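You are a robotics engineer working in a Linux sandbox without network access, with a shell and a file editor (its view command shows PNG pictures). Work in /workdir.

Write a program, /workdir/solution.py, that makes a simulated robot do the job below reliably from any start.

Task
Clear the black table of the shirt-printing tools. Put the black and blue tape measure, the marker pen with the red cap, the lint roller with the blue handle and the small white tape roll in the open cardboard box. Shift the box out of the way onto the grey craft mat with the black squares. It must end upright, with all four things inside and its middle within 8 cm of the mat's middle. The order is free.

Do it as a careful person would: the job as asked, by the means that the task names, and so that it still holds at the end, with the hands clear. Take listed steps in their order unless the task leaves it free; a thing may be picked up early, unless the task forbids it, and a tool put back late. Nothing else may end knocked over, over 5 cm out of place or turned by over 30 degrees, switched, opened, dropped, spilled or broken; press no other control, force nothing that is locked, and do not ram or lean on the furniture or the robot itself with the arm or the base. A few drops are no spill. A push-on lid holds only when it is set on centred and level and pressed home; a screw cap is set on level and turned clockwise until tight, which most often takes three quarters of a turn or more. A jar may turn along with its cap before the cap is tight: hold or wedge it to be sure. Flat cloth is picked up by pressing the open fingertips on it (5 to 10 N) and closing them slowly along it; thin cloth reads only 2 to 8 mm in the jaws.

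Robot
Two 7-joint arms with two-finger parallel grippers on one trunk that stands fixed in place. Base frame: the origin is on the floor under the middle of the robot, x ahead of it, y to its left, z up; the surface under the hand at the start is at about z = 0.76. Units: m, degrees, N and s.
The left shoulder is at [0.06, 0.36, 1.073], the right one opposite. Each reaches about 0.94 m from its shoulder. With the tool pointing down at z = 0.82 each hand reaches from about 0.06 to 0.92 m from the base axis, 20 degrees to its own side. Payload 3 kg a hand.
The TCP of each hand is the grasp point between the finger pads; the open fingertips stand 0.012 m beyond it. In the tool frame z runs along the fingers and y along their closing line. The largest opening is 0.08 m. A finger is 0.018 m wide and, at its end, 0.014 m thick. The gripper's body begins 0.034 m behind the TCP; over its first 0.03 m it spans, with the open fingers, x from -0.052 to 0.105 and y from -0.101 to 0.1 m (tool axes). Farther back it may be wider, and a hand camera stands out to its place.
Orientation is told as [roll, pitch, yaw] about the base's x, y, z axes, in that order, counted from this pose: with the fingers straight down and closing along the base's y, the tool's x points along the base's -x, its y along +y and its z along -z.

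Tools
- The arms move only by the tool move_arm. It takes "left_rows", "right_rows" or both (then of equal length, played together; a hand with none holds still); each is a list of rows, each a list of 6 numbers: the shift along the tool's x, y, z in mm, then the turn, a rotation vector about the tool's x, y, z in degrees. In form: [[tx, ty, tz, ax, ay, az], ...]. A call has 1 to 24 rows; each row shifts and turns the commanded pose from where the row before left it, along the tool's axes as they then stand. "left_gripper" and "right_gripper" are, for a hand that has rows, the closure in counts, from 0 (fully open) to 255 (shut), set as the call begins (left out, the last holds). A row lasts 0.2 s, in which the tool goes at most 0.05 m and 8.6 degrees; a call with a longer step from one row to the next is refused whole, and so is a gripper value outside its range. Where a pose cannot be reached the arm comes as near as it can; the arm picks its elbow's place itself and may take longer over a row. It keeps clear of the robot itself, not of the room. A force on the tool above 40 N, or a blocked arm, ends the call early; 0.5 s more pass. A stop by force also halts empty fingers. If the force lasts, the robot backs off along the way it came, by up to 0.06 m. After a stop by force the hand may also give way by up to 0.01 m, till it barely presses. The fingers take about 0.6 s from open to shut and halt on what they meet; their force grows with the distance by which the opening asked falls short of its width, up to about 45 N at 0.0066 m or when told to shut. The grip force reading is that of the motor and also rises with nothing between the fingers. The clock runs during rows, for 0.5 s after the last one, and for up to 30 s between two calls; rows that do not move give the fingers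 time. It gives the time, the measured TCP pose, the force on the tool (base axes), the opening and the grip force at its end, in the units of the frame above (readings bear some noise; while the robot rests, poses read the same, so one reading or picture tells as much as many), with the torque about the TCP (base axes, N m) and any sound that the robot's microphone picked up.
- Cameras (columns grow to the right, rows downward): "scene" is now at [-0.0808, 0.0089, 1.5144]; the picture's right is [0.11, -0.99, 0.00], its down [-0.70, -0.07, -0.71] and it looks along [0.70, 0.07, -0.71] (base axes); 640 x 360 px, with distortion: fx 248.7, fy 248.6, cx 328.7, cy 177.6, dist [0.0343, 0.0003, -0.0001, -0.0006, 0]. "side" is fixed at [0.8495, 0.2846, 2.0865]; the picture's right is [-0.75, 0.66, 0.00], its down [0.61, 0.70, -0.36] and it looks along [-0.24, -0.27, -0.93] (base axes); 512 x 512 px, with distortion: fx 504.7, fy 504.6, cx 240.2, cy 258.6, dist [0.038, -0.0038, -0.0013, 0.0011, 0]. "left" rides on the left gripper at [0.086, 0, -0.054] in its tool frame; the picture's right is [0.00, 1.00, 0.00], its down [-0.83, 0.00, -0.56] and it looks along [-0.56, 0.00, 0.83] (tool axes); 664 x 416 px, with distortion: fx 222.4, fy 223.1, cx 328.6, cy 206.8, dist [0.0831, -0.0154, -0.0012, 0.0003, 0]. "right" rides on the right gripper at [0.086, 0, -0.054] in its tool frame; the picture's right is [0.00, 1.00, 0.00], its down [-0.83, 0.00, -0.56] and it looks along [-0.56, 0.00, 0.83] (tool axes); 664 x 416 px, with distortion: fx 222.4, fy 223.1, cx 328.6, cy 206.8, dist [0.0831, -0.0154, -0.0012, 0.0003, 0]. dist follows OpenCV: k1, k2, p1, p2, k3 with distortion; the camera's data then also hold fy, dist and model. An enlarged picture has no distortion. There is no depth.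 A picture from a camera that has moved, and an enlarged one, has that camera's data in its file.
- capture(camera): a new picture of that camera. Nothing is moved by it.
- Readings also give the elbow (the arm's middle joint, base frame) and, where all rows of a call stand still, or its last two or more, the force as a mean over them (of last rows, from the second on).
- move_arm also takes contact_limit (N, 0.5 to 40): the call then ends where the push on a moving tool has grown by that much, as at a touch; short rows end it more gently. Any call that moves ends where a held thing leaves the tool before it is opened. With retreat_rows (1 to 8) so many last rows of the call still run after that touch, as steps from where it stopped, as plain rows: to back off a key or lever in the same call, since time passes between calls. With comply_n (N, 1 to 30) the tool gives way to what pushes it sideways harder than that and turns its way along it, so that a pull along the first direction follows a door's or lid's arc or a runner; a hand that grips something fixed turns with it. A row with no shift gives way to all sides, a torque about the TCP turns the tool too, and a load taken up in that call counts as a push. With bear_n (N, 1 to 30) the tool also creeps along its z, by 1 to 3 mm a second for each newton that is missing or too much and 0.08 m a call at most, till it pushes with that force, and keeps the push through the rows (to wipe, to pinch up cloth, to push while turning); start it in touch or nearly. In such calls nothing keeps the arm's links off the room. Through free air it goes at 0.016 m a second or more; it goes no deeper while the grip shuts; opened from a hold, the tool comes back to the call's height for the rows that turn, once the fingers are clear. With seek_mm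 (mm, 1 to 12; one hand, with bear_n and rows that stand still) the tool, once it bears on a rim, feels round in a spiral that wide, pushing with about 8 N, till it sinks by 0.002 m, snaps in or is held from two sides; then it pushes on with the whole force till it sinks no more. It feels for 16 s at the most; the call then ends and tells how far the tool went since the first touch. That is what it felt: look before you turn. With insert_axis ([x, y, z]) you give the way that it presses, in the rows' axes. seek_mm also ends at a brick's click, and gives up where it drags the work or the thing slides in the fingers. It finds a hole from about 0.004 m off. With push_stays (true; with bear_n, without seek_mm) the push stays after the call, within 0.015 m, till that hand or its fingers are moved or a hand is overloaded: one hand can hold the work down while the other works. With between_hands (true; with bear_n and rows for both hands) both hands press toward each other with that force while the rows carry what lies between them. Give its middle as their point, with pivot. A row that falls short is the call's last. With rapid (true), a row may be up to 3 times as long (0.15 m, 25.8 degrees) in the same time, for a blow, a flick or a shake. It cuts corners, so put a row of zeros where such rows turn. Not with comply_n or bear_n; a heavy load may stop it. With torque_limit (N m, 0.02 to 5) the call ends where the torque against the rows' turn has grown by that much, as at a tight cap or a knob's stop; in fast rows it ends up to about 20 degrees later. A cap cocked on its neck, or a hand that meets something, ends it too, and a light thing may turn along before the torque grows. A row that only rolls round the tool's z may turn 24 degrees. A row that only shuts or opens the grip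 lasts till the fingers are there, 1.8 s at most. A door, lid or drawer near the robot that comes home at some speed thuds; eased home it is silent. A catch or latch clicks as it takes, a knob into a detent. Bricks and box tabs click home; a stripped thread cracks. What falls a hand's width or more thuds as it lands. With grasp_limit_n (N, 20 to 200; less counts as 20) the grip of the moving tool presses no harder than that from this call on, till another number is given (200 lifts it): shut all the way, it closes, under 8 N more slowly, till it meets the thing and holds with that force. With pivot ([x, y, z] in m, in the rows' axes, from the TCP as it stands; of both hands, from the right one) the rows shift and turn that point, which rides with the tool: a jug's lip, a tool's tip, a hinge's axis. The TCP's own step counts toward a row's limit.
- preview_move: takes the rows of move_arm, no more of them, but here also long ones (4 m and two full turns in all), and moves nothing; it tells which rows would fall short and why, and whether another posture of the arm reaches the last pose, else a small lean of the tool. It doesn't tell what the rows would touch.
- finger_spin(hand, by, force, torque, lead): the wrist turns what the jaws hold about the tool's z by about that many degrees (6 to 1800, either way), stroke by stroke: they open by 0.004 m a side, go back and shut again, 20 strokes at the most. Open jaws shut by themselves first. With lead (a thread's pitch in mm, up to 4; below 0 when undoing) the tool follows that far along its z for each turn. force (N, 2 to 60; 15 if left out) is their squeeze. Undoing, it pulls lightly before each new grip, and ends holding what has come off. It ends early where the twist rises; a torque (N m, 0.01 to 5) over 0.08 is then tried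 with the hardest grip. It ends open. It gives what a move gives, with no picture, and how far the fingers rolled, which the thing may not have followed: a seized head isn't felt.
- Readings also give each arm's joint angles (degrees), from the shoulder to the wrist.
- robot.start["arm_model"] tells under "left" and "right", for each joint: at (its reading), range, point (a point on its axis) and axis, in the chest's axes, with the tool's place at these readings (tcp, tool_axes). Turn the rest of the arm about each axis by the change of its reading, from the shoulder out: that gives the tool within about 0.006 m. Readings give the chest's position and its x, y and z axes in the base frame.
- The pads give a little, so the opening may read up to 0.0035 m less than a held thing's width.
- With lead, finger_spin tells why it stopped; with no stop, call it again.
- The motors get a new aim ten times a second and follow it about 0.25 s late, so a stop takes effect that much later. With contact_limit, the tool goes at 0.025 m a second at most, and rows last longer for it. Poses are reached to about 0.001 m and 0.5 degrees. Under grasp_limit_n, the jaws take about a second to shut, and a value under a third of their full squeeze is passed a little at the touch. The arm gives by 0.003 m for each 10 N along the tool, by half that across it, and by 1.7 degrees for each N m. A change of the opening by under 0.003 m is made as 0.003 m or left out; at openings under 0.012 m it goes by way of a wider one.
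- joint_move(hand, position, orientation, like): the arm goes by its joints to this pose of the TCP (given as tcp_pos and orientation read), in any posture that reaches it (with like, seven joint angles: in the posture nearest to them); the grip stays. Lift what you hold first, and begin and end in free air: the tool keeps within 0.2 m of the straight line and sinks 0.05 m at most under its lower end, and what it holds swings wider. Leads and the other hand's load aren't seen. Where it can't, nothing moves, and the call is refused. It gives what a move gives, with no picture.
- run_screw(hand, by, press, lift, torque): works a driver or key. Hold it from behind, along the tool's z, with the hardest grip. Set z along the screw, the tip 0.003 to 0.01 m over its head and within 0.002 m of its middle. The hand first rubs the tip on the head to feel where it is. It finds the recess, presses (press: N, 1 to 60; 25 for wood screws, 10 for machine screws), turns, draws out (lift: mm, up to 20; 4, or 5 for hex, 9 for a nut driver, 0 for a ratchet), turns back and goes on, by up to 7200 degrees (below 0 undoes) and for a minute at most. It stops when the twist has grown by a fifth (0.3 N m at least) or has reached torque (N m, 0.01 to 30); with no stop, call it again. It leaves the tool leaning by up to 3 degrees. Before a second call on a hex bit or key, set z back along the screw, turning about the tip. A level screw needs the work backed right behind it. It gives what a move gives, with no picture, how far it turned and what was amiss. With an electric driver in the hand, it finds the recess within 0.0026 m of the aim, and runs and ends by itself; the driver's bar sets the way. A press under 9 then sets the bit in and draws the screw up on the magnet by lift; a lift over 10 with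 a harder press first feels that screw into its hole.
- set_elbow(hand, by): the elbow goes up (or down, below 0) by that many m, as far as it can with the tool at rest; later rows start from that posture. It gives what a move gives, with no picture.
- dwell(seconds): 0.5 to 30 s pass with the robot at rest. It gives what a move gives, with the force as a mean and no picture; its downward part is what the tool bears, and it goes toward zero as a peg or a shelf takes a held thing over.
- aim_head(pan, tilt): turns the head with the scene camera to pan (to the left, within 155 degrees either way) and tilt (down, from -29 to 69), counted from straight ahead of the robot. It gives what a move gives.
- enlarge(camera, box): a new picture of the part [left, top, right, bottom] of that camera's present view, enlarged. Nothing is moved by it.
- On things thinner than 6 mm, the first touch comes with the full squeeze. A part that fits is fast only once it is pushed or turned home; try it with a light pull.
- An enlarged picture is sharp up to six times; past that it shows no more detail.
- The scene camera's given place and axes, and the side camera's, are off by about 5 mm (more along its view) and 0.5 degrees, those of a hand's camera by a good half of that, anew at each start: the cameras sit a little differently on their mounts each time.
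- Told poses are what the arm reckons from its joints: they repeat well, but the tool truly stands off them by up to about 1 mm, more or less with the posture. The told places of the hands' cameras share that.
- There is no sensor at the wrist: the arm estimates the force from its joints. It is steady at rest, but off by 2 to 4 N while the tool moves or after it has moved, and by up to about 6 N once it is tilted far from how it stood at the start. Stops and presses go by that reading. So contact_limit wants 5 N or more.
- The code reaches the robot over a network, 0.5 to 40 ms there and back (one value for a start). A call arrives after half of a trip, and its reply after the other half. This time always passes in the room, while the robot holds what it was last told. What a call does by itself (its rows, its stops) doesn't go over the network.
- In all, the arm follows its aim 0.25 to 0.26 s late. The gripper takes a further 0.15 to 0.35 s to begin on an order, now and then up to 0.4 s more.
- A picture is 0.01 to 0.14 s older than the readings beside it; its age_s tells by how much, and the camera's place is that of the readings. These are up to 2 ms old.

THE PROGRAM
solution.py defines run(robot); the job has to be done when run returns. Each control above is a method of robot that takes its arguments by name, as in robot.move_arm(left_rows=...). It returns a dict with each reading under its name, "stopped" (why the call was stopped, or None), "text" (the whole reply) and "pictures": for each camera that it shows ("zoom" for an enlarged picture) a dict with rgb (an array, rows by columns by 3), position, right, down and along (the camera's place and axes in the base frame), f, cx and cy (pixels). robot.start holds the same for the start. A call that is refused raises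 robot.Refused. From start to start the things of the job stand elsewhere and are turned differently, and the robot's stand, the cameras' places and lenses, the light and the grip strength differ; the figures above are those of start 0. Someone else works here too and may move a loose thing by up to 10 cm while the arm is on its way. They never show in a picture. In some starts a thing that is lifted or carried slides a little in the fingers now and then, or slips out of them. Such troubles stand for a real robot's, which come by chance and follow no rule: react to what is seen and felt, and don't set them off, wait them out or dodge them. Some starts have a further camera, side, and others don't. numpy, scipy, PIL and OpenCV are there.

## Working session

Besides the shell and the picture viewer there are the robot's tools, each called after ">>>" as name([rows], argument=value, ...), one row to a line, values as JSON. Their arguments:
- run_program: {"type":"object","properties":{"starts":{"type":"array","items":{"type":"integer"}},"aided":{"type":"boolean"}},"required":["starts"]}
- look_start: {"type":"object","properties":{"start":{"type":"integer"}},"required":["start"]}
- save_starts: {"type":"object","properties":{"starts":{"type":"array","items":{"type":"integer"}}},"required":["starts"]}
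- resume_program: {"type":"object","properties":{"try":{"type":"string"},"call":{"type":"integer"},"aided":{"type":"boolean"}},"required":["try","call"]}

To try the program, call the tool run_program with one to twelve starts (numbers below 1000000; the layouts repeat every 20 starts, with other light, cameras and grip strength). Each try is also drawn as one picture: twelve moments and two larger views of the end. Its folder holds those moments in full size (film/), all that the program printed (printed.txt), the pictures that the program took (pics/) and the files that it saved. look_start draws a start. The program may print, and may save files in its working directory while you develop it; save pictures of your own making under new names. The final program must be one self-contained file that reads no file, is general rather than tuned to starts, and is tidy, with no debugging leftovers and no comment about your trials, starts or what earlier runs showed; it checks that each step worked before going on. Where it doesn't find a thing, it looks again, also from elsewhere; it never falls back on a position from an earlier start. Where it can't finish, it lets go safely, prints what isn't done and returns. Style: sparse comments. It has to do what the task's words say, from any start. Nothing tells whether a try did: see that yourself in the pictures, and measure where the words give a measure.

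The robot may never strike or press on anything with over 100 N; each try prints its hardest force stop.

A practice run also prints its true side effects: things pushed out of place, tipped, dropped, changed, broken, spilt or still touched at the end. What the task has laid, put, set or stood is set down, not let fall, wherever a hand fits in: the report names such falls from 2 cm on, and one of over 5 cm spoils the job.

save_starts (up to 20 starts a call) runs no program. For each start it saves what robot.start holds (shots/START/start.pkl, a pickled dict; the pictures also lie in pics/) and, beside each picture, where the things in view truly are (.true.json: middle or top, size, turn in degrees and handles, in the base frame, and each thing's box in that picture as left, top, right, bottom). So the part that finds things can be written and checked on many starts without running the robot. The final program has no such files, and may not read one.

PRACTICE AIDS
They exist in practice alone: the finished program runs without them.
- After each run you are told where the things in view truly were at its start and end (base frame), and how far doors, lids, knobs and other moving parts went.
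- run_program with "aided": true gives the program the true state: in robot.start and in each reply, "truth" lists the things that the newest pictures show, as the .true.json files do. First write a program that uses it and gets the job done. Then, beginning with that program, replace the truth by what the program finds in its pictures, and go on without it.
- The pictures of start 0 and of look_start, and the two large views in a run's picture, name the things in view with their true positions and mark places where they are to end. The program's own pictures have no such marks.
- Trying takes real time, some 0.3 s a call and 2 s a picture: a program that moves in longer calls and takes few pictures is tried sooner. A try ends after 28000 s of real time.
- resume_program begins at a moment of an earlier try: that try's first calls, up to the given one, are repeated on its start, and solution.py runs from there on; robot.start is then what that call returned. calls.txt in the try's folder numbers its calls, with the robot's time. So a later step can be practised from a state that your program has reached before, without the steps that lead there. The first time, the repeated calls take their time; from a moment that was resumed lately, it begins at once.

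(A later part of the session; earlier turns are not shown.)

```bash
cd /workdir; cut -c1-150 runs/014_start25/moves.txt | grep -v "^[0-9.]* \(sweep\|grip\|set_down\)" | sed -n '1,400p' | cut -c1-130 | awk 'NR>95' | head -150
```

```text
   look #20 sight_grasp<pick
      white  0.30 d306 | marker 0.00 d-1 | lint r 1.06* d2 | tape m 1.03* d7
195.8 swing<pick left 3 {'left_gripper': 0} [0.3167 0.0888 1.0081] [0.3, -0.2, -90.4] w=0.08 F=[-0.2, 0.3, -1.3] q=[-78, 44, 125, 
197.6 pick<load_next left 6 {} [0.3162 0.0883 0.8535] [-0.1, 0.1, -90.4] w=0.08 F=[-2.4, 1.3, -1.5] q=[-51, 20, 88, 158, -45, 29, 
   look #21 sight_grasp<pick
      white  0.00 d-1 | marker 0.00 d-1 | lint r 1.06* d1 | tape m 0.38 d72
200.6 pick<load_next left 1 {'left_gripper': 0} [0.3187 0.0869 0.8536] [-0.1, 0.0, -90.5] w=0.08 F=[-1.0, -0.5, -1.0] q=[-50, 20, 
204.2 pick<load_next left 15 {'contact_limit': 10} [0.3187 0.0872 0.7829] [-0.1, 0.0, -90.5] w=0.08 F=[0.0, 0.6, -1.3] q=[-16, 26,
208.2 pick<load_next left 9 {} [0.3183 0.0875 1.0076] [0.0, 0.1, -90.4] w=0.0508 F=[0.0, -0.4, -2.5] q=[-79, 42, 126, 152, -38, 62
210.9 swing<stow left 11 {} [0.6872 0.0316 1.0685] [-0.2, 0.0, -46.8] w=0.0508 F=[-0.9, 0.2, -1.7] q=[-8, 41, 53, 75, -32, 79, -3]
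   look #22 stow<load_next
      box 0.94 [ 0.3 -0.2] yaw -0.5 tilt 0.0 true (-90.0, 1)
212.3 lower_into_box<set_down left 3 {} [0.6853 0.0309 0.9785] [-0.1, -0.2, -59.0] w=0.0508 F=[-1.3, 0.8, -3.0] q=[-10, 46, 53, 83
216.3 lower_into_box<set_down left 17 {'contact_limit': 8} [0.686  0.0308 0.896 ] [-0.2, -0.1, -58.9] w=0.0508 F=[0.0, -1.5, -2.4]
217.4 lower_into_box<set_down left 2 {} [0.6863 0.0313 0.8967] [-0.2, -0.1, -47.0] w=0.0508 F=[-0.5, -0.6, -3.0] q=[-8, 50, 47, 86
219.1 lower_into_box<set_down left 6 {'contact_limit': 8} [0.6858 0.0308 0.8679] [-0.2, -0.1, -47.1] w=0.0508 F=[-1.2, 0.4, -1.9] 
220.5 lower_into_box<set_down left 4 {} [0.6861 0.061  0.8685] [-0.2, -0.1, -47.1] w=0.0508 F=[-1.1, -0.7, -2.3] q=[-10, 50, 45, 9
225.0 lower_into_box<set_down left 20 {'contact_limit': 8} [0.686  0.0616 0.791 ] [-0.2, -0.2, -47.1] w=0.0508 F=[-1.4, -0.4, -0.4
232.5 swing<stow left 2 {'left_gripper': 0} [0.6855 0.0308 1.0675] [0.0, 0.0, -46.7] w=0.08 F=[-1.0, -0.5, -1.4] q=[-8, 40, 52, 76
   look #23 stow<load_next
      box 0.94 [0. 0.] yaw -0.5 tilt 0.0 true (-90.0, 1)
      white  0.99* d2 | marker 0.98* d3 | lint r 1.02* d1 | tape m 1.03* d3
236.6 swing<pick left 5 {'left_gripper': 0} [0.5292 0.0011 1.0069] [0.2, 0.1, -15.9] w=0.08 F=[-1.6, 0.3, -0.7] q=[-17, 20, 59, 11
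   look #24 sight_grasp<pick
      white  0.56 d130 | marker 0.44 d70 | lint r 0.00 d-1 | tape m 1.04* d4
241.1 swing<take_box left 10 {'left_gripper': 32} [0.5875 0.0353 1.0069] [0.1, 0.1, -90.4] w=0.0699 F=[-1.3, -0.1, -1.6] q=[-26, 3
242.1 take_box<bring_box left 2 {'left_gripper': 32} [0.5869 0.0349 0.9466] [0.1, 0.1, -90.2] w=0.0699 F=[-0.8, -0.3, -0.7] q=[-23
   look #25 take_box<bring_box
      box 0.94 [-2.4  8.3] yaw -0.4 tilt 0.0 true (-90.0, 1)
245.9 take_box<bring_box left 15 {'contact_limit': 8} [0.5872 0.0348 0.8901] [0.1, 0.1, -90.2] w=0.0699 F=[-0.5, -0.3, -0.3] q=[-1
248.6 carry_box<bring_box left 4 {} [0.5869 0.0355 0.9261] [-0.4, 0.0, -90.2] w=0.01 F=[-0.7, -0.1, -4.5] q=[-22, 40, 60, 109, -41
249.5 carry_box<bring_box left 2 {} [0.5838 0.057  0.926 ] [0.1, 0.2, -89.7] w=0.01 F=[-0.7, -1.0, -4.4] q=[-25, 37, 61, 112, -40,
251.2 carry_box<bring_box left 12 {'contact_limit': 8} [0.5829 0.0565 0.9169] [0.6, 0.1, -89.8] w=0.0099 F=[-0.7, 0.0, -2.9] q=[-2
254.1 swing<look_over left 4 {} [0.5835 0.0568 1.0102] [0.2, 0.0, -89.7] w=0.0703 F=[-0.9, -0.6, -1.8] q=[-31, 31, 69, 109, -33, 6
257.2 swing<look_over left 13 {'left_gripper': 0} [0.6136 0.0572 1.0968] [0.3, 13.5, 179.9] w=0.08 F=[-0.6, -0.4, -0.2] q=[-41, 38
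   look #26 look_over<find_box
      box 1.00 [-0.7  0.4] yaw 0.5 tilt 0.0 true (-90.0, 1)
263.0 swing<find_mat left 24 {'left_gripper': 0} [0.6235 0.1373 1.1479] [-0.2, 0.9, -7.1] w=0.08 F=[-1.2, -0.7, -2.0] q=[-31, 15, 
263.8 swing<find_mat left 1 {'left_gripper': 0} [0.6228 0.1405 1.1499] [-0.1, 0.5, 0.2] w=0.08 F=[-0.1, 0.1, -2.3] q=[-30, 14, 58,
   look #27 find_mat<deliver
269.6 swing<look_over left 24 {'left_gripper': 0} [0.6135 0.0629 1.0985] [0.2, 12.8, -173.0] w=0.08 F=[-0.4, -0.2, -1.4] q=[-41, 3
270.3 swing<look_over left 1 {'left_gripper': 0} [0.6122 0.0597 1.0973] [0.1, 13.4, 179.8] w=0.08 F=[-0.9, -1.5, -0.3] q=[-42, 37,
   look #28 look_over<find_box
      box 1.00 [-0.4  0.3] yaw 0.4 tilt 0.0 true (-90.0, 1)
273.8 swing<take_box left 13 {'left_gripper': 32} [0.5863 0.0596 1.0103] [-0.6, -0.3, -89.5] w=0.0701 F=[-0.2, 0.0, -1.0] q=[-30, 
274.9 take_box<bring_box left 2 {'left_gripper': 32} [0.5856 0.0592 0.95  ] [-0.6, -0.3, -89.7] w=0.0701 F=[-0.1, 1.0, -1.6] q=[-2
   look #29 take_box<bring_box
      box 0.94 [-3.3  7.5] yaw 0.3 tilt 0.0 true (-90.0, 1)
278.7 take_box<bring_box left 15 {'contact_limit': 8} [0.5851 0.0586 0.8934] [-0.6, -0.3, -89.7] w=0.0701 F=[-0.8, 0.2, -1.4] q=[-
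281.4 carry_box<bring_box left 4 {} [0.585  0.059  0.9291] [-0.8, -0.2, -89.7] w=0.0153 F=[-1.6, 0.4, -4.2] q=[-25, 36, 60, 112, -
283.6 carry_box<bring_box left 8 {} [0.7188 0.1254 0.9275] [-0.5, 0.0, -89.9] w=0.0153 F=[-1.0, 0.0, -3.6] q=[-19, 49, 52, 87, -41
285.5 carry_box<bring_box left 7 {} [0.8284 0.1977 0.9257] [-0.6, 0.0, -89.8] w=0.0153 F=[-1.8, -0.5, -3.8] q=[-9, 65, 47, 50, -42
288.4 carry_box<bring_box left 12 {'contact_limit': 8} [0.8283 0.198  0.8952] [-0.5, -0.1, -89.8] w=0.0153 F=[-1.4, 0.9, 0.3] q=[-
291.6 swing<look_over left 4 {} [0.83   0.198  1.0076] [-0.7, -0.3, -90.2] w=0.0698 F=[-0.6, -0.4, -0.7] q=[-4, 64, 45, 37, -39, 8
293.3 swing<look_over left 13 {'left_gripper': 0} [0.8331 0.1987 1.031 ] [-0.2, 3.4, -114.4] w=0.0798 F=[-0.4, 0.2, -1.5] q=[6, 66
303.1 swing<look_over left 24 {'left_gripper': 0} [0.8303 0.2138 1.0956] [0.0, 12.9, -173.1] w=0.0798 F=[-1.2, -0.5, -1.1] q=[11, 
304.0 swing<look_over left 1 {'left_gripper': 0} [0.8476 0.1972 1.0944] [0.0, 13.4, 179.8] w=0.0798 F=[-1.3, -1.0, -2.4] q=[11, 44
   look #30 look_over<find_box
      box 0.87 [0.8 1.1] yaw 0.5 tilt 0.0 true (-90.0, 0)
      white  0.98* d2 | marker 1.02* d3 | lint r 1.04* d4 | tape m 0.32 d301
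309.3 swing<look_over left 8 {'left_gripper': 0} [0.61   0.0393 1.0957] [0.1, 13.8, 179.9] w=0.0798 F=[-1.4, -0.3, -2.1] q=[26, 8,
   look #31 look_over<survey
      white  0.46 d356 | marker 0.00 d-1 | lint r 0.00 d-1 | tape m 1.02* d1
316.3 swing<look_over left 24 {'left_gripper': 0} [0.4279 0.2528 1.0854] [-0.4, 24.9, -7.3] w=0.0798 F=[0.1, 0.1, -1.3] q=[16, -14
317.0 swing<look_over left 1 {'left_gripper': 0} [0.4193 0.2593 1.0849] [-0.4, 25.4, -0.3] w=0.0798 F=[0.2, 0.3, -2.0] q=[17, -15,
   look #32 look_over<survey
      white  0.53 d406 | marker 0.00 d-1 | lint r 0.00 d-1 | tape m 1.04* d9
320.2 swing<park left 5 {} [0.3605 0.4199 1.14  ] [-0.3, 0.4, -0.2] w=0.0798 F=[-0.1, -0.4, -1.6] q=[6, -48, -14, 149, -10, 79, -1
322.7 swing<look_over right 6 {'right_gripper': 0} [ 0.4197 -0.2406  1.084 ] [-0.3, 24.9, -0.2] w=0.08 F=[1.3, 0.6, -0.1] q=[18, -
   look #33 look_over<survey
      white  0.48 d459 | marker 0.00 d-1 | lint r 0.00 d-1 | tape m 0.76* d8
326.9 swing<park right 6 {} [ 0.36   -0.4196  1.1395] [-0.2, 0.0, 0.1] w=0.08 F=[0.8, 0.5, -0.8] q=[8, -49, -14, 149, -11, 79, 0] 
330.5 swing<take_box left 15 {'left_gripper': 32} [0.8152 0.1997 1.0075] [-0.3, -0.1, -89.6] w=0.0698 F=[-0.8, -0.4, -1.0] q=[18, 
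331.4 take_box<bring_box left 2 {'left_gripper': 32} [0.8245 0.1969 0.9481] [-0.2, -0.1, -89.5] w=0.0698 F=[-0.4, -0.5, -1.5] q=[1
   look #34 take_box<bring_box
      box 1.00 [-2.4  2. ] yaw 0.6 tilt 0.0 true (-90.0, 0)
335.2 take_box<bring_box left 15 {'contact_limit': 8} [0.8285 0.1959 0.8903] [-0.2, -0.1, -89.5] w=0.0698 F=[-2.0, 0.1, -1.4] q=[1
338.5 carry_box<bring_box left 4 {} [0.8282 0.1963 0.9261] [-0.4, 0.0, -89.8] w=0.0163 F=[-1.6, 0.1, -4.6] q=[18, 57, -12, 52, 10,
341.2 carry_box<bring_box left 11 {'contact_limit': 8} [0.8285 0.1961 0.8944] [-0.4, 0.0, -89.8] w=0.0163 F=[-0.2, -1.1, -4.6] q=[
344.1 swing<look_over left 4 {} [0.8297 0.1957 1.0104] [-0.3, -0.1, -89.8] w=0.0699 F=[-1.1, -0.2, -1.5] q=[16, 57, -10, 40, 9, 84
347.2 swing<look_over left 13 {'left_gripper': 0} [0.8487 0.1974 1.0973] [-0.2, 14.3, 179.6] w=0.08 F=[-1.0, -0.7, -1.3] q=[11, 44
   look #35 look_over<find_box
      box 0.87 [0.2 1.4] yaw 0.5 tilt 0.0 true (-90.0, 0)
350.6 swing<take_box left 13 {'left_gripper': 32} [0.8176 0.2016 1.0108] [0.1, -0.1, -89.1] w=0.0699 F=[0.0, 0.6, -1.1] q=[16, 49,
351.6 take_box<bring_box left 2 {'left_gripper': 32} [0.8269 0.1995 0.9517] [0.1, -0.1, -89.3] w=0.0699 F=[-0.9, 0.0, -1.5] q=[15,
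   look #36 take_box<bring_box
      box 1.00 [-2.9  0.5] yaw 0.7 tilt 0.0 true (-90.0, 0)
355.4 take_box<bring_box left 15 {'contact_limit': 8} [0.8317 0.1982 0.8944] [0.1, -0.1, -89.3] w=0.0699 F=[-0.2, 0.2, -0.7] q=[15
359.2 carry_box<bring_box left 4 {} [0.8315 0.1979 0.9297] [0.0, 0.0, -89.3] w=0.0156 F=[-0.9, 0.2, -4.5] q=[15, 57, -6, 51, 5, 72
361.2 carry_box<bring_box left 7 {} [0.7267 0.119  0.9298] [0.1, 0.2, -89.7] w=0.0156 F=[-1.0, 0.8, -4.0] q=[27, 37, -8, 87, 6, 57
363.3 carry_box<bring_box left 7 {} [0.6237 0.0376 0.9303] [-0.2, -0.2, -90.0] w=0.0156 F=[-0.8, -1.0, -3.5] q=[35, 26, -6, 104, 4
366.2 carry_box<bring_box left 12 {'contact_limit': 8} [0.6243 0.0377 0.8957] [0.1, 0.0, -90.0] w=0.0156 F=[-0.1, 0.8, -3.5] q=[35
369.9 swing<look_over left 4 {} [0.6234 0.0389 1.0109] [0.0, -0.1, -90.0] w=0.0699 F=[-0.6, -0.6, -1.3] q=[36, 20, -8, 100, 3, 60,
373.1 swing<look_over left 13 {'left_gripper': 0} [0.6518 0.039  1.0978] [0.2, 14.1, 180.0] w=0.08 F=[-0.8, 0.0, -1.5] q=[28, 14, 
   look #37 look_over<find_box
      box 1.00 [-0.   0.9] yaw -0.1 tilt 0.0 true (-90.0, 0)
      white  0.97* d2 | marker 0.96* d4 | lint r 1.03* d3 | tape m 1.03* d1
380.7 swing<pick left 22 {'left_gripper': 0} [0.5294 0.0042 1.0112] [-0.2, -0.1, -17.4] w=0.08 F=[-1.0, 1.0, -2.1] q=[46, 10, -9, 
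   look #38 sight_grasp<pick
      white  0.47 d264 | marker 0.00 d-1 | lint r 0.00 d-1 | tape m 1.05* d5
383.8 swing<pick left 3 {'left_gripper': 57} [ 0.5207 -0.078   1.0115] [0.0, 0.1, -16.1] w=0.0619 F=[-0.5, -0.2, -1.7] q=[49, 18, 
385.3 pick<load_next left 5 {} [ 0.5206 -0.0775  0.8766] [-0.1, 0.1, -16.1] w=0.0619 F=[-0.7, 0.0, -0.9] q=[50, 29, -7, 108, 5, 43
   look #39 sight_grasp<pick
      white  0.47 d317 | marker 0.00 d-1 | lint r 0.00 d-1 | tape m 0.99* d6
388.4 pick<load_next left 1 {'left_gripper': 57} [ 0.5217 -0.0762  0.8765] [-0.1, 0.1, -17.1] w=0.0619 F=[-1.7, 0.0, -1.3] q=[50, 
391.7 pick<load_next left 14 {'contact_limit': 10} [ 0.5223 -0.0766  0.8068] [-0.1, 0.1, -17.0] w=0.0619 F=[-2.2, -0.3, -1.0] q=[4
395.7 pick<load_next left 9 {} [ 0.5215 -0.0756  1.0123] [-0.1, 0.0, -17.0] w=0.0319 F=[0.3, -0.2, -4.1] q=[49, 18, -6, 103, 2, 59
400.7 swing<stow left 22 {} [0.6959 0.0383 1.0708] [0.2, 0.0, -179.7] w=0.0319 F=[-0.3, -0.6, -3.7] q=[19, 31, 10, 75, -5, 74, -15
   look #40 stow<load_next
      box 1.00 [0.5 0.7] yaw -0.2 tilt 0.0 true (-90.0, 0)
402.2 lower_into_box<set_down left 3 {} [0.6964 0.0377 0.9905] [0.2, 0.0, 179.8] w=0.0319 F=[-1.6, 0.3, -2.8] q=[21, 34, 8, 82, -5
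407.5 lower_into_box<set_down left 24 {'contact_limit': 8} [0.697  0.0377 0.8709] [0.2, 0.0, 179.8] w=0.0319 F=[-0.3, -0.7, -3.6] 
408.5 lower_into_box<set_down left 2 {} [0.6883 0.0207 0.8706] [0.2, 0.0, 179.8] w=0.0319 F=[-0.6, -0.2, -2.8] q=[22, 43, 8, 86, -
412.0 lower_into_box<set_down left 15 {'contact_limit': 8} [0.6885 0.0203 0.8151] [0.2, 0.1, 179.9] w=0.0319 F=[-0.9, -0.3, 1.3] q
418.4 swing<stow left 2 {'left_gripper': 0} [0.6958 0.0384 1.0703] [0.2, 0.0, 179.8] w=0.08 F=[0.2, -0.4, -2.0] q=[18, 31, 12, 75,
   look #41 stow<load_next
      box 1.00 [0.8 0.8] yaw -0.1 tilt 0.0 true (-90.0, 0)
      white  0.96* d2 | marker 0.90* d3 | lint r 1.02* d4 | tape m 0.96* d4
426.9 swing<find_mat left 24 {'left_gripper': 0} [0.6236 0.1359 1.1471] [-0.2, -0.2, -7.1] w=0.08 F=[-1.4, -0.3, -0.8] q=[29, 8, -
427.6 swing<find_mat left 1 {'left_gripper': 0} [0.6205 0.1388 1.1503] [-0.2, -0.2, -0.1] w=0.08 F=[-0.6, -0.1, -1.4] q=[29, 7, -8
   look #42 find_mat<deliver
433.5 swing<look_over left 24 {'left_gripper': 0} [0.6544 0.0444 1.0989] [0.2, 13.7, -172.9] w=0.08 F=[-0.9, 0.6, -1.1] q=[23, 15,
434.2 swing<look_over left 1 {'left_gripper': 0} [0.655  0.0394 1.0976] [0.1, 14.0, 179.9] w=0.08 F=[-1.6, -0.5, -0.6] q=[22, 15, 
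   look #43 look_over<find_box
      box 0.99 [0.1 0.7] yaw -0.1 tilt 0.0 true (-90.0, 0)
437.7 swing<take_box left 13 {'left_gripper': 32} [0.6294 0.0399 1.0102] [0.1, 0.1, -89.9] w=0.0701 F=[-1.5, -0.8, -1.3] q=[28, 21
438.7 take_box<bring_box left 2 {'left_gripper': 32} [0.6298 0.04   0.9508] [0.1, 0.1, -90.2] w=0.0701 F=[-0.3, -0.8, -0.6] q=[30,
   look #44 take_box<bring_box
      box 1.00 [-3.2  3.5] yaw 0.3 tilt 0.0 true (-90.0, 0)
442.6 take_box<bring_box left 15 {'contact_limit': 8} [0.6299 0.0391 0.8928] [0.1, 0.1, -90.2] w=0.0701 F=[-0.8, 0.6, -1.2] q=[30,
445.6 carry_box<bring_box left 4 {} [0.629  0.0396 0.9289] [-0.2, -0.1, -90.2] w=0.0159 F=[0.2, -0.6, -7.2] q=[30, 27, 0, 103, 0, 
447.6 carry_box<bring_box left 7 {} [0.7382 0.1155 0.9289] [0.4, -0.3, -89.8] w=0.0159 F=[-0.4, -0.1, -7.3] q=[21, 39, -1, 83, 1, 
450.2 carry_box<bring_box left 7 {} [0.8286 0.1947 0.9295] [0.3, -0.2, -89.7] w=0.0159 F=[0.1, -1.1, -7.2] q=[13, 55, -2, 54, 2, 7
453.2 carry_box<bring_box left 12 {'contact_limit': 8} [0.8288 0.1944 0.8943] [0.0, -0.1, -90.2] w=0.0159 F=[-0.3, 0.5, -7.0] q=[1
457.1 swing<look_over left 4 {} [0.828  0.1948 1.0095] [0.1, -0.1, -90.1] w=0.0698 F=[-0.1, 0.3, -2.2] q=[12, 54, -1, 44, 1, 82, -
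460.2 swing<look_over left 13 {'left_gripper': 0} [0.8481 0.1966 1.0969] [0.0, 14.2, 179.7] w=0.0796 F=[-1.1, -0.6, -1.7] q=[9, 44
   look #45 look_over<find_box
      box 0.88 [0.7 1.6] yaw -0.1 tilt 0.0 true (-90.0, 0)
      white  0.98* d4 | marker 1.00* d4 | lint r 1.03* d4 | tape m 0.98* d4
469.1 swing<park left 24 {} [0.3804 0.4175 1.1371] [0.2, 0.2, -7.1] w=0.0796 F=[-0.9, -0.2, -2.0] q=[-5, -43, -4, 147, -3, 76, -14
469.8 swing<park left 1 {} [0.3606 0.4186 1.1386] [-0.2, -0.3, 0.2] w=0.0796 F=[-0.8, 0.2, -1.1] q=[-7, -47, -3, 150, -2, 77, -8] 
```

View /workdir/runs/014_start25/film.png

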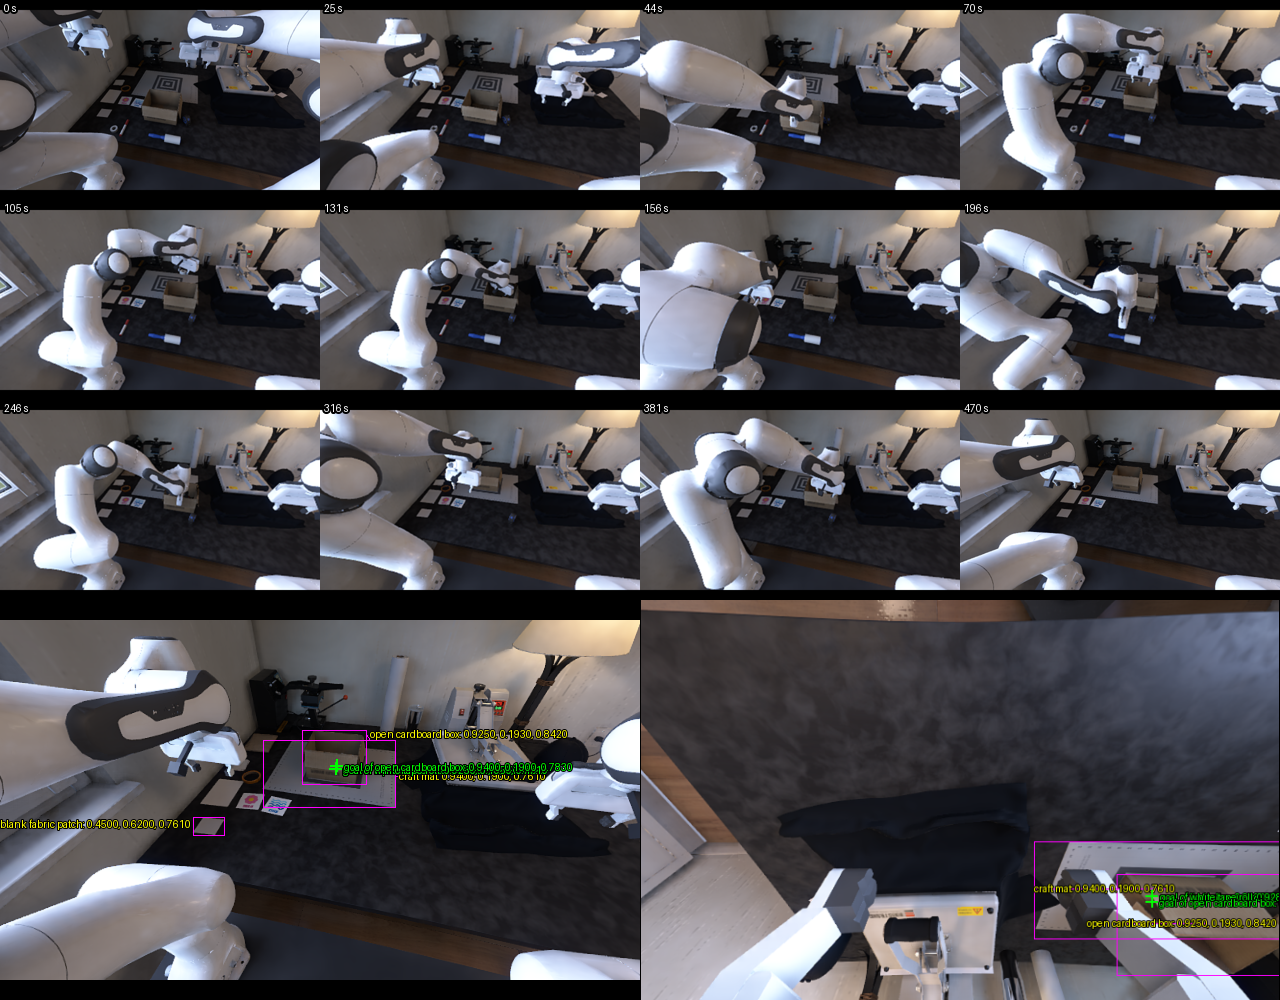

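```bash
cd /workdir; grep -n "24[5-9]\.[0-9] " runs/014_start25/moves.txt | cut -c1-170; cat > dev/brief.sh <<'EOF'
#!/bin/bash
# compact log: looks, grips, stops
grep -v "^[0-9.]* \(sweep\|set_down\|swing<park\)" runs/$1/moves.txt | sed -e 's/F=\[[^]]*\] //' -e 's/q=\[[^]]*\] //' -e "s/{[^}]*}//" -e 's/stopped in row [0-9]* ([a-z]* hand)//' | awk -v a=${2:-0} -v b=${3:-9999} '/^[0-9]/{t=$1} t>=a&&t<=b' | cut -c1-135
EOF
bash dev/brief.sh 014_start26 30 270
```

```text
155:245.9 take_box<bring_box left 15 {'contact_limit': 8} [0.5872 0.0348 0.8901] [0.1, 0.1, -90.2] w=0.0699 F=[-0.5, -0.3, -0.3] q=[-19, 42, 56, 109, -44, 54, -31]  
156:247.2 grip<take_box left 1 {'left_gripper': 255} [0.5873 0.0348 0.8901] [0.1, 0.1, -90.3] w=0.0161 F=[0.1, -0.6, -0.4] q=[-19, 42, 56, 109, -44, 54, -32]  
157:248.6 carry_box<bring_box left 4 {} [0.5869 0.0355 0.9261] [-0.4, 0.0, -90.2] w=0.01 F=[-0.7, -0.1, -4.5] q=[-22, 40, 60, 109, -41, 57, -33]  
158:249.5 carry_box<bring_box left 2 {} [0.5838 0.057  0.926 ] [0.1, 0.2, -89.7] w=0.01 F=[-0.7, -1.0, -4.4] q=[-25, 37, 61, 112, -40, 55, -34]  
33.3 take_box<bring_box left 15  [0.4575 0.1116 0.9153] [-0.1, 0.0, -88.6] w=0.0699  
34.8 grip<take_box left 1  [0.4575 0.1117 0.915 ] [-0.3, 0.0, -88.6] w=0.0138  
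35.7 carry_box<bring_box left 2  [0.4571 0.112  0.9299] [-0.3, 0.0, -88.6] w=0.0138  
37.0 carry_box<bring_box left 4  [0.5108 0.0774 0.9302] [0.2, 0.2, -90.2] w=0.0138  
38.5 carry_box<bring_box left 5  [0.5839 0.0397 0.9288] [0.2, 0.2, -90.1] w=0.0071  
39.8 carry_box<bring_box left 12  [0.584  0.0398 0.9281] [-0.1, 0.2, -90.1] w=0.0071 : the force on the tool changed by as much as was 
41.3 grip<bring_box left 1  [0.5832 0.0398 0.928 ] [0.2, 0.3, -90.1] w=0.0702  
42.4 swing<look_over left 3  [0.5833 0.0398 1.0097] [0.0, 0.2, -90.1] w=0.0702  
45.5 swing<look_over left 13  [0.612  0.0409 1.0963] [0.2, 14.1, -179.8] w=0.08  
   look #5 look_over<find_box
      box 0.95 [1.4 0.3] yaw -1.2 tilt 3.5 true (-90.0, 1)
      white  0.93* d4 | marker 0.89* d3 | lint r 0.98* d5 | tape m 1.03* d1
48.5 swing<adjust_camera left 2  [0.6574 0.0514 1.07  ] [0.3, -0.1, -179.9] w=0.08  
   look #6 adjust_camera<pick
      box 0.90 [-0.6  1.4] yaw -0.8 tilt 3.5 true (-90.0, 1)
54.2 swing<adjust_camera left 24  [0.7108 0.0516 1.0697] [-0.4, -0.1, 0.3] w=0.08  
   look #7 adjust_camera<pick
      box 0.86 [-0.9 -1.8] yaw 0.3 tilt 3.5 true (-90.0, 1)
58.3 swing<pick left 17  [0.419  0.4933 1.0085] [-0.3, -0.4, -29.7] w=0.08  
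   look #8 sight_grasp<pick
      white  1.07* d2 | marker 1.02* d3 | lint r 0.98* d2 | tape m 0.37 d675
61.0 swing<pick left 3  [0.3843 0.4223 1.0081] [-0.2, -0.2, -29.6] w=0.08  
62.7 pick<load_next left 6  [0.3842 0.4217 0.8448] [-0.3, -0.2, -29.7] w=0.08  
   look #9 sight_grasp<pick
      white  1.06* d2 | marker 0.00 d-1 | lint r 0.00 d-1 | tape m 0.00 d-1
64.2 pick<load_next left 1  [0.3852 0.4221 0.8449] [-0.3, -0.2, -29.6] w=0.08  
67.8 pick<load_next left 15  [0.3846 0.422  0.7746] [-0.3, -0.2, -29.6] w=0.08  
69.6 grip<pick left 1  [0.3846 0.4221 0.7745] [-0.3, -0.2, -29.6] w=0.0483  
72.1 pick<load_next left 10  [0.3842 0.4228 1.0082] [-0.4, -0.2, -29.6] w=0.0483  
75.6 swing<stow left 15  [0.6984 0.0512 1.0706] [-0.2, -0.2, -29.6] w=0.0483  
   look #10 stow<load_next
      box 0.86 [ 0.6 -0.7] yaw 1.0 tilt 3.5 true (-90.0, 1)
77.0 lower_into_box<set_down left 3  [0.6999 0.0507 0.9907] [-0.3, -0.4, -29.1] w=0.0483  
82.3 lower_into_box<set_down left 24  [0.6999 0.0509 0.8705] [-0.3, -0.3, -29.1] w=0.0483  
83.4 lower_into_box<set_down left 3  [0.7072 0.0747 0.8702] [-0.3, -0.3, -29.1] w=0.0483  
88.6 lower_into_box<set_down left 22  [0.708  0.0743 0.7883] [0.1, -0.6, -29.0] w=0.0483 : the force on the tool changed by as much as 
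89.7 grip<set_down left 1  [0.7071 0.0751 0.7882] [-0.3, -0.3, -29.0] w=0.0603  
92.9 grip<sweep left 1  [0.6926 0.0263 0.8068] [-0.3, -0.3, -29.0] w=0.0  
98.7 grip<sweep left 1  [0.7072 0.0745 0.7833] [-0.2, -0.4, -28.9] w=0.0699  
104.6 swing<stow left 2  [0.7005 0.0508 1.0694] [-0.3, 0.3, -28.9] w=0.0798  
   look #11 stow<load_next
      box 0.86 [ 0.8 -0.7] yaw 0.8 tilt 3.5 true (-90.0, 1)
      white  0.86* d2 | marker 0.00 d-1 | lint r 0.00 d-1 | tape m 0.23 d21
110.3 swing<pick left 17  [0.4475 0.0439 1.0118] [-0.1, -0.2, -153.4] w=0.0798  
   look #12 sight_grasp<pick
      white  0.00 d-1 | marker 0.98* d1 | lint r 1.00* d4 | tape m 1.03* d4
113.4 swing<pick left 3  [0.4077 0.1152 1.0125] [-0.2, -0.2, -152.7] w=0.0469  
115.1 pick<load_next left 6  [0.4063 0.115  0.8468] [-0.1, -0.4, -152.6] w=0.0469  
   look #13 sight_grasp<pick
      white  0.00 d-1 | marker 0.94* d1 | lint r 0.80* d3 | tape m 0.00 d-1
118.5 pick<load_next left 1  [0.4076 0.1155 0.847 ] [-0.1, -0.4, -153.2] w=0.0469  
121.8 pick<load_next left 14  [0.407  0.1152 0.7774] [-0.1, -0.3, -153.2] w=0.0469  
123.6 grip<pick left 1  [0.407  0.1152 0.7775] [-0.1, -0.3, -153.2] w=0.0156  
125.2 pick<load_next left 10  [0.4078 0.1153 0.9027] [0.0, -0.4, -153.1] w=0.0 : the held thing left the tool; the commanded pose is no
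126.5 swing<stow left 4  [0.4084 0.1156 1.0099] [0.0, -0.4, -153.1] w=0.0  
127.9 swing<stow left 2  [0.4071 0.115  1.0702] [-0.3, 0.0, -153.2] w=0.0798  
   look #14 stow<load_next
      box 0.04 [-434.5  230.9] yaw -11.5 tilt 3.5 true (-90.0, 1)
      white  0.00 d-1 | marker 0.92* d2 | lint r 1.04* d2 | tape m 1.04* d4
131.5 swing<pick left 5  [ 0.4446 -0.0285  1.0101] [-0.3, -0.2, -166.6] w=0.0798  
   look #15 sight_grasp<pick
      white  0.00 d-1 | marker 1.00* d1 | lint r 0.98* d4 | tape m 1.04* d3
134.6 swing<pick left 3  [0.4251 0.0493 1.0102] [0.1, -0.1, -167.0] w=0.0467  
136.3 pick<load_next left 6  [0.4254 0.0487 0.8451] [-0.1, -0.1, -167.0] w=0.0467  
   look #16 sight_grasp<pick
      white  0.00 d-1 | marker 0.97* d1 | lint r 0.58 d8 | tape m 0.56 d385
139.6 pick<load_next left 1  [0.4265 0.0494 0.8451] [-0.1, -0.1, -166.5] w=0.0467  
142.9 pick<load_next left 14  [0.4266 0.0492 0.7743] [-0.1, -0.1, -166.5] w=0.0467  
144.7 grip<pick left 1  [0.4266 0.0492 0.7744] [-0.1, -0.1, -166.5] w=0.0159  
147.2 pick<load_next left 10  [0.4255 0.0496 1.0101] [-0.1, -0.2, -166.5] w=0.0159  
152.3 swing<stow left 23  [0.7138 0.0539 1.0701] [0.0, -0.2, 0.5] w=0.0159  
   look #17 stow<load_next
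      box 0.83 [-2.4 -0.4] yaw -0.2 tilt 3.5 true (-90.0, 1)
153.7 lower_into_box<set_down left 3  [0.7103 0.0539 0.99  ] [-0.1, -0.1, -0.1] w=0.0159  
159.0 lower_into_box<set_down left 24  [0.7109 0.0539 0.8694] [0.0, 0.0, -0.1] w=0.0159  
159.9 lower_into_box<set_down left 2  [0.719  0.0372 0.8696] [0.0, 0.0, -0.1] w=0.0159  
164.8 lower_into_box<set_down left 22  [0.7195 0.0374 0.7837] [0.0, 0.2, -0.1] w=0.0159  
166.4 grip<set_down left 1  [0.7194 0.0375 0.7839] [0.0, 0.1, -0.1] w=0.0278  
169.1 grip<sweep left 1  [0.7019 0.0709 0.8068] [0.0, 0.1, -0.1] w=0.0  
174.0 grip<sweep left 1  [0.7015 0.0372 0.7827] [0.0, 0.2, -0.1] w=0.0704  
179.8 swing<stow left 2  [0.7104 0.0538 1.0691] [0.0, 0.2, 0.0] w=0.08  
   look #18 stow<load_next
      box 0.95 [-0.4 -0.3] yaw 0.4 tilt 3.5 true (-90.0, 1)
      white  0.96* d2 | marker 0.88* d2 | lint r 0.37 d815 | tape m 0.30 d640
185.0 swing<pick left 13  [0.3931 0.0373 1.0091] [0.3, -0.1, -91.4] w=0.08  
   look #19 sight_grasp<pick
      white  0.26 d556 | marker 0.00 d-1 | lint r 1.05* d1 | tape m 1.02* d5
188.1 swing<pick left 2  [0.3164 0.0395 1.0091] [0.2, -0.2, -90.5] w=0.08  
189.8 pick<load_next left 6  [0.3165 0.0391 0.855 ] [0.0, 0.1, -90.4] w=0.08  
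   look #20 sight_grasp<pick
      white  0.24 d493 | marker 0.00 d-1 | lint r 1.06* d1 | tape m 0.00 d-1
192.5 pick<load_next left 1  [0.3173 0.0395 0.8556] [0.0, 0.0, -89.9] w=0.08  
196.0 pick<load_next left 15  [0.3178 0.0394 0.7851] [0.0, 0.0, -90.0] w=0.08  
197.6 grip<pick left 1  [0.3176 0.0394 0.7852] [0.0, 0.0, -90.0] w=0.0506  
199.0 pick<load_next left 9  [0.3178 0.0401 0.8804] [0.0, 0.0, -90.0] w=0.0 : the held thing left the tool; the commanded pose is now t
200.5 swing<stow left 5  [0.3182 0.0398 1.01  ] [0.0, -0.1, -90.0] w=0.0  
201.4 swing<stow left 2  [0.3181 0.04   1.0706] [0.0, 0.2, -90.1] w=0.0798  
   look #21 stow<load_next
      box 1.00 [-9.8 13.3] yaw 2.1 tilt 3.5 true (-90.0, 1)
      white  0.00 d-1 | marker 0.00 d-1 | lint r 0.96* d1 | tape m 0.88* d5
204.2 swing<pick left 3  [0.3963 0.0405 1.0098] [-0.2, 0.0, -90.5] w=0.0798  
   look #22 sight_grasp<pick
      white  0.31 d555 | marker 0.00 d-1 | lint r 1.05* d1 | tape m 1.02* d6
207.1 swing<pick left 3  [0.3172 0.0423 1.0093] [0.0, -0.1, -90.5] w=0.0798  
208.8 pick<load_next left 6  [0.316  0.0419 0.8558] [-0.1, 0.0, -90.5] w=0.0798  
   look #23 sight_grasp<pick
      white  0.24 d493 | marker 0.00 d-1 | lint r 1.06* d2 | tape m 0.00 d-1
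211.3 pick<load_next left 1  [0.3183 0.0426 0.8558] [-0.1, 0.0, -90.5] w=0.0798  
214.9 pick<load_next left 15  [0.3178 0.0422 0.785 ] [-0.1, 0.0, -90.5] w=0.0798  
216.5 grip<pick left 1  [0.3178 0.0423 0.7851] [-0.1, 0.0, -90.5] w=0.0506  
218.8 pick<load_next left 9  [0.3172 0.0428 1.0096] [-0.2, 0.1, -90.5] w=0.0506  
221.5 swing<stow left 11  [0.6783 0.0654 1.0698] [-0.3, 0.3, -44.3] w=0.0506  
   look #24 stow<load_next
      box 0.96 [-1.1  0.7] yaw 1.0 tilt 3.5 true (-90.0, 1)
222.9 lower_into_box<set_down left 3  [0.6872 0.0525 0.9801] [0.0, 0.0, -57.5] w=0.0506  
226.8 lower_into_box<set_down left 17  [0.687 0.053 0.898] [-0.1, 0.1, -57.4] w=0.0506  
227.7 lower_into_box<set_down left 2  [0.6874 0.0535 0.8974] [-0.1, 0.1, -45.9] w=0.0506  
229.4 lower_into_box<set_down left 6  [0.6873 0.0526 0.8702] [-0.1, 0.1, -45.4] w=0.0506  
230.7 lower_into_box<set_down left 4  [0.6859 0.0829 0.8698] [-0.1, 0.2, -45.4] w=0.0506  
235.2 lower_into_box<set_down left 20  [0.6869 0.0829 0.7928] [-0.1, -0.1, -45.5] w=0.0506  
236.3 grip<set_down left 1  [0.6867 0.0831 0.7919] [-0.1, 0.0, -45.5] w=0.0626  
242.5 swing<stow left 2  [0.687  0.0531 1.0687] [-0.1, 0.0, -45.4] w=0.0796  
   look #25 stow<load_next
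      box 0.83 [1.4 0.3] yaw 0.6 tilt 3.5 true (-90.0, 1)
      white  0.98* d2 | marker 0.99* d2 | lint r 1.00* d2 | tape m 1.03* d4
246.6 swing<find_mat left 7  [0.6201 0.1396 1.1477] [-0.1, -0.2, 0.0] w=0.0796  
   look #26 find_mat<deliver
252.3 swing<look_over left 24  [0.6185 0.0594 1.0978] [0.0, 13.5, -173.0] w=0.0796  
253.0 swing<look_over left 1  [0.6176 0.0548 1.095 ] [-0.3, 13.9, -179.9] w=0.0796  
   look #27 look_over<find_box
      box 0.97 [-0.2 -0.5] yaw -0.2 tilt 0.0 true (-90.0, 1)
256.4 swing<take_box left 13  [0.587  0.0507 1.0083] [-0.2, 0.0, -90.2] w=0.0697  
257.3 take_box<bring_box left 2  [0.5873 0.0506 0.9485] [-0.2, 0.1, -90.4] w=0.0697  
   look #28 take_box<bring_box
      box 1.00 [-2.3  9.1] yaw 0.0 tilt 0.0 true (-90.0, 1)
261.1 take_box<bring_box left 15  [0.5867 0.0507 0.8909] [-0.2, 0.0, -90.4] w=0.0697  
262.8 grip<take_box left 1  [0.5869 0.0508 0.891 ] [-0.2, 0.0, -90.4] w=0.0159  
264.1 carry_box<bring_box left 4  [0.5866 0.0504 0.9282] [-0.4, 0.2, -90.4] w=0.0159  
266.0 carry_box<bring_box left 7  [0.7168 0.0971 0.9273] [0.1, 0.0, -90.0] w=0.0159  
267.9 carry_box<bring_box left 6  [0.8171 0.152  0.927 ] [0.2, 0.0, -90.0] w=0.0159  
```

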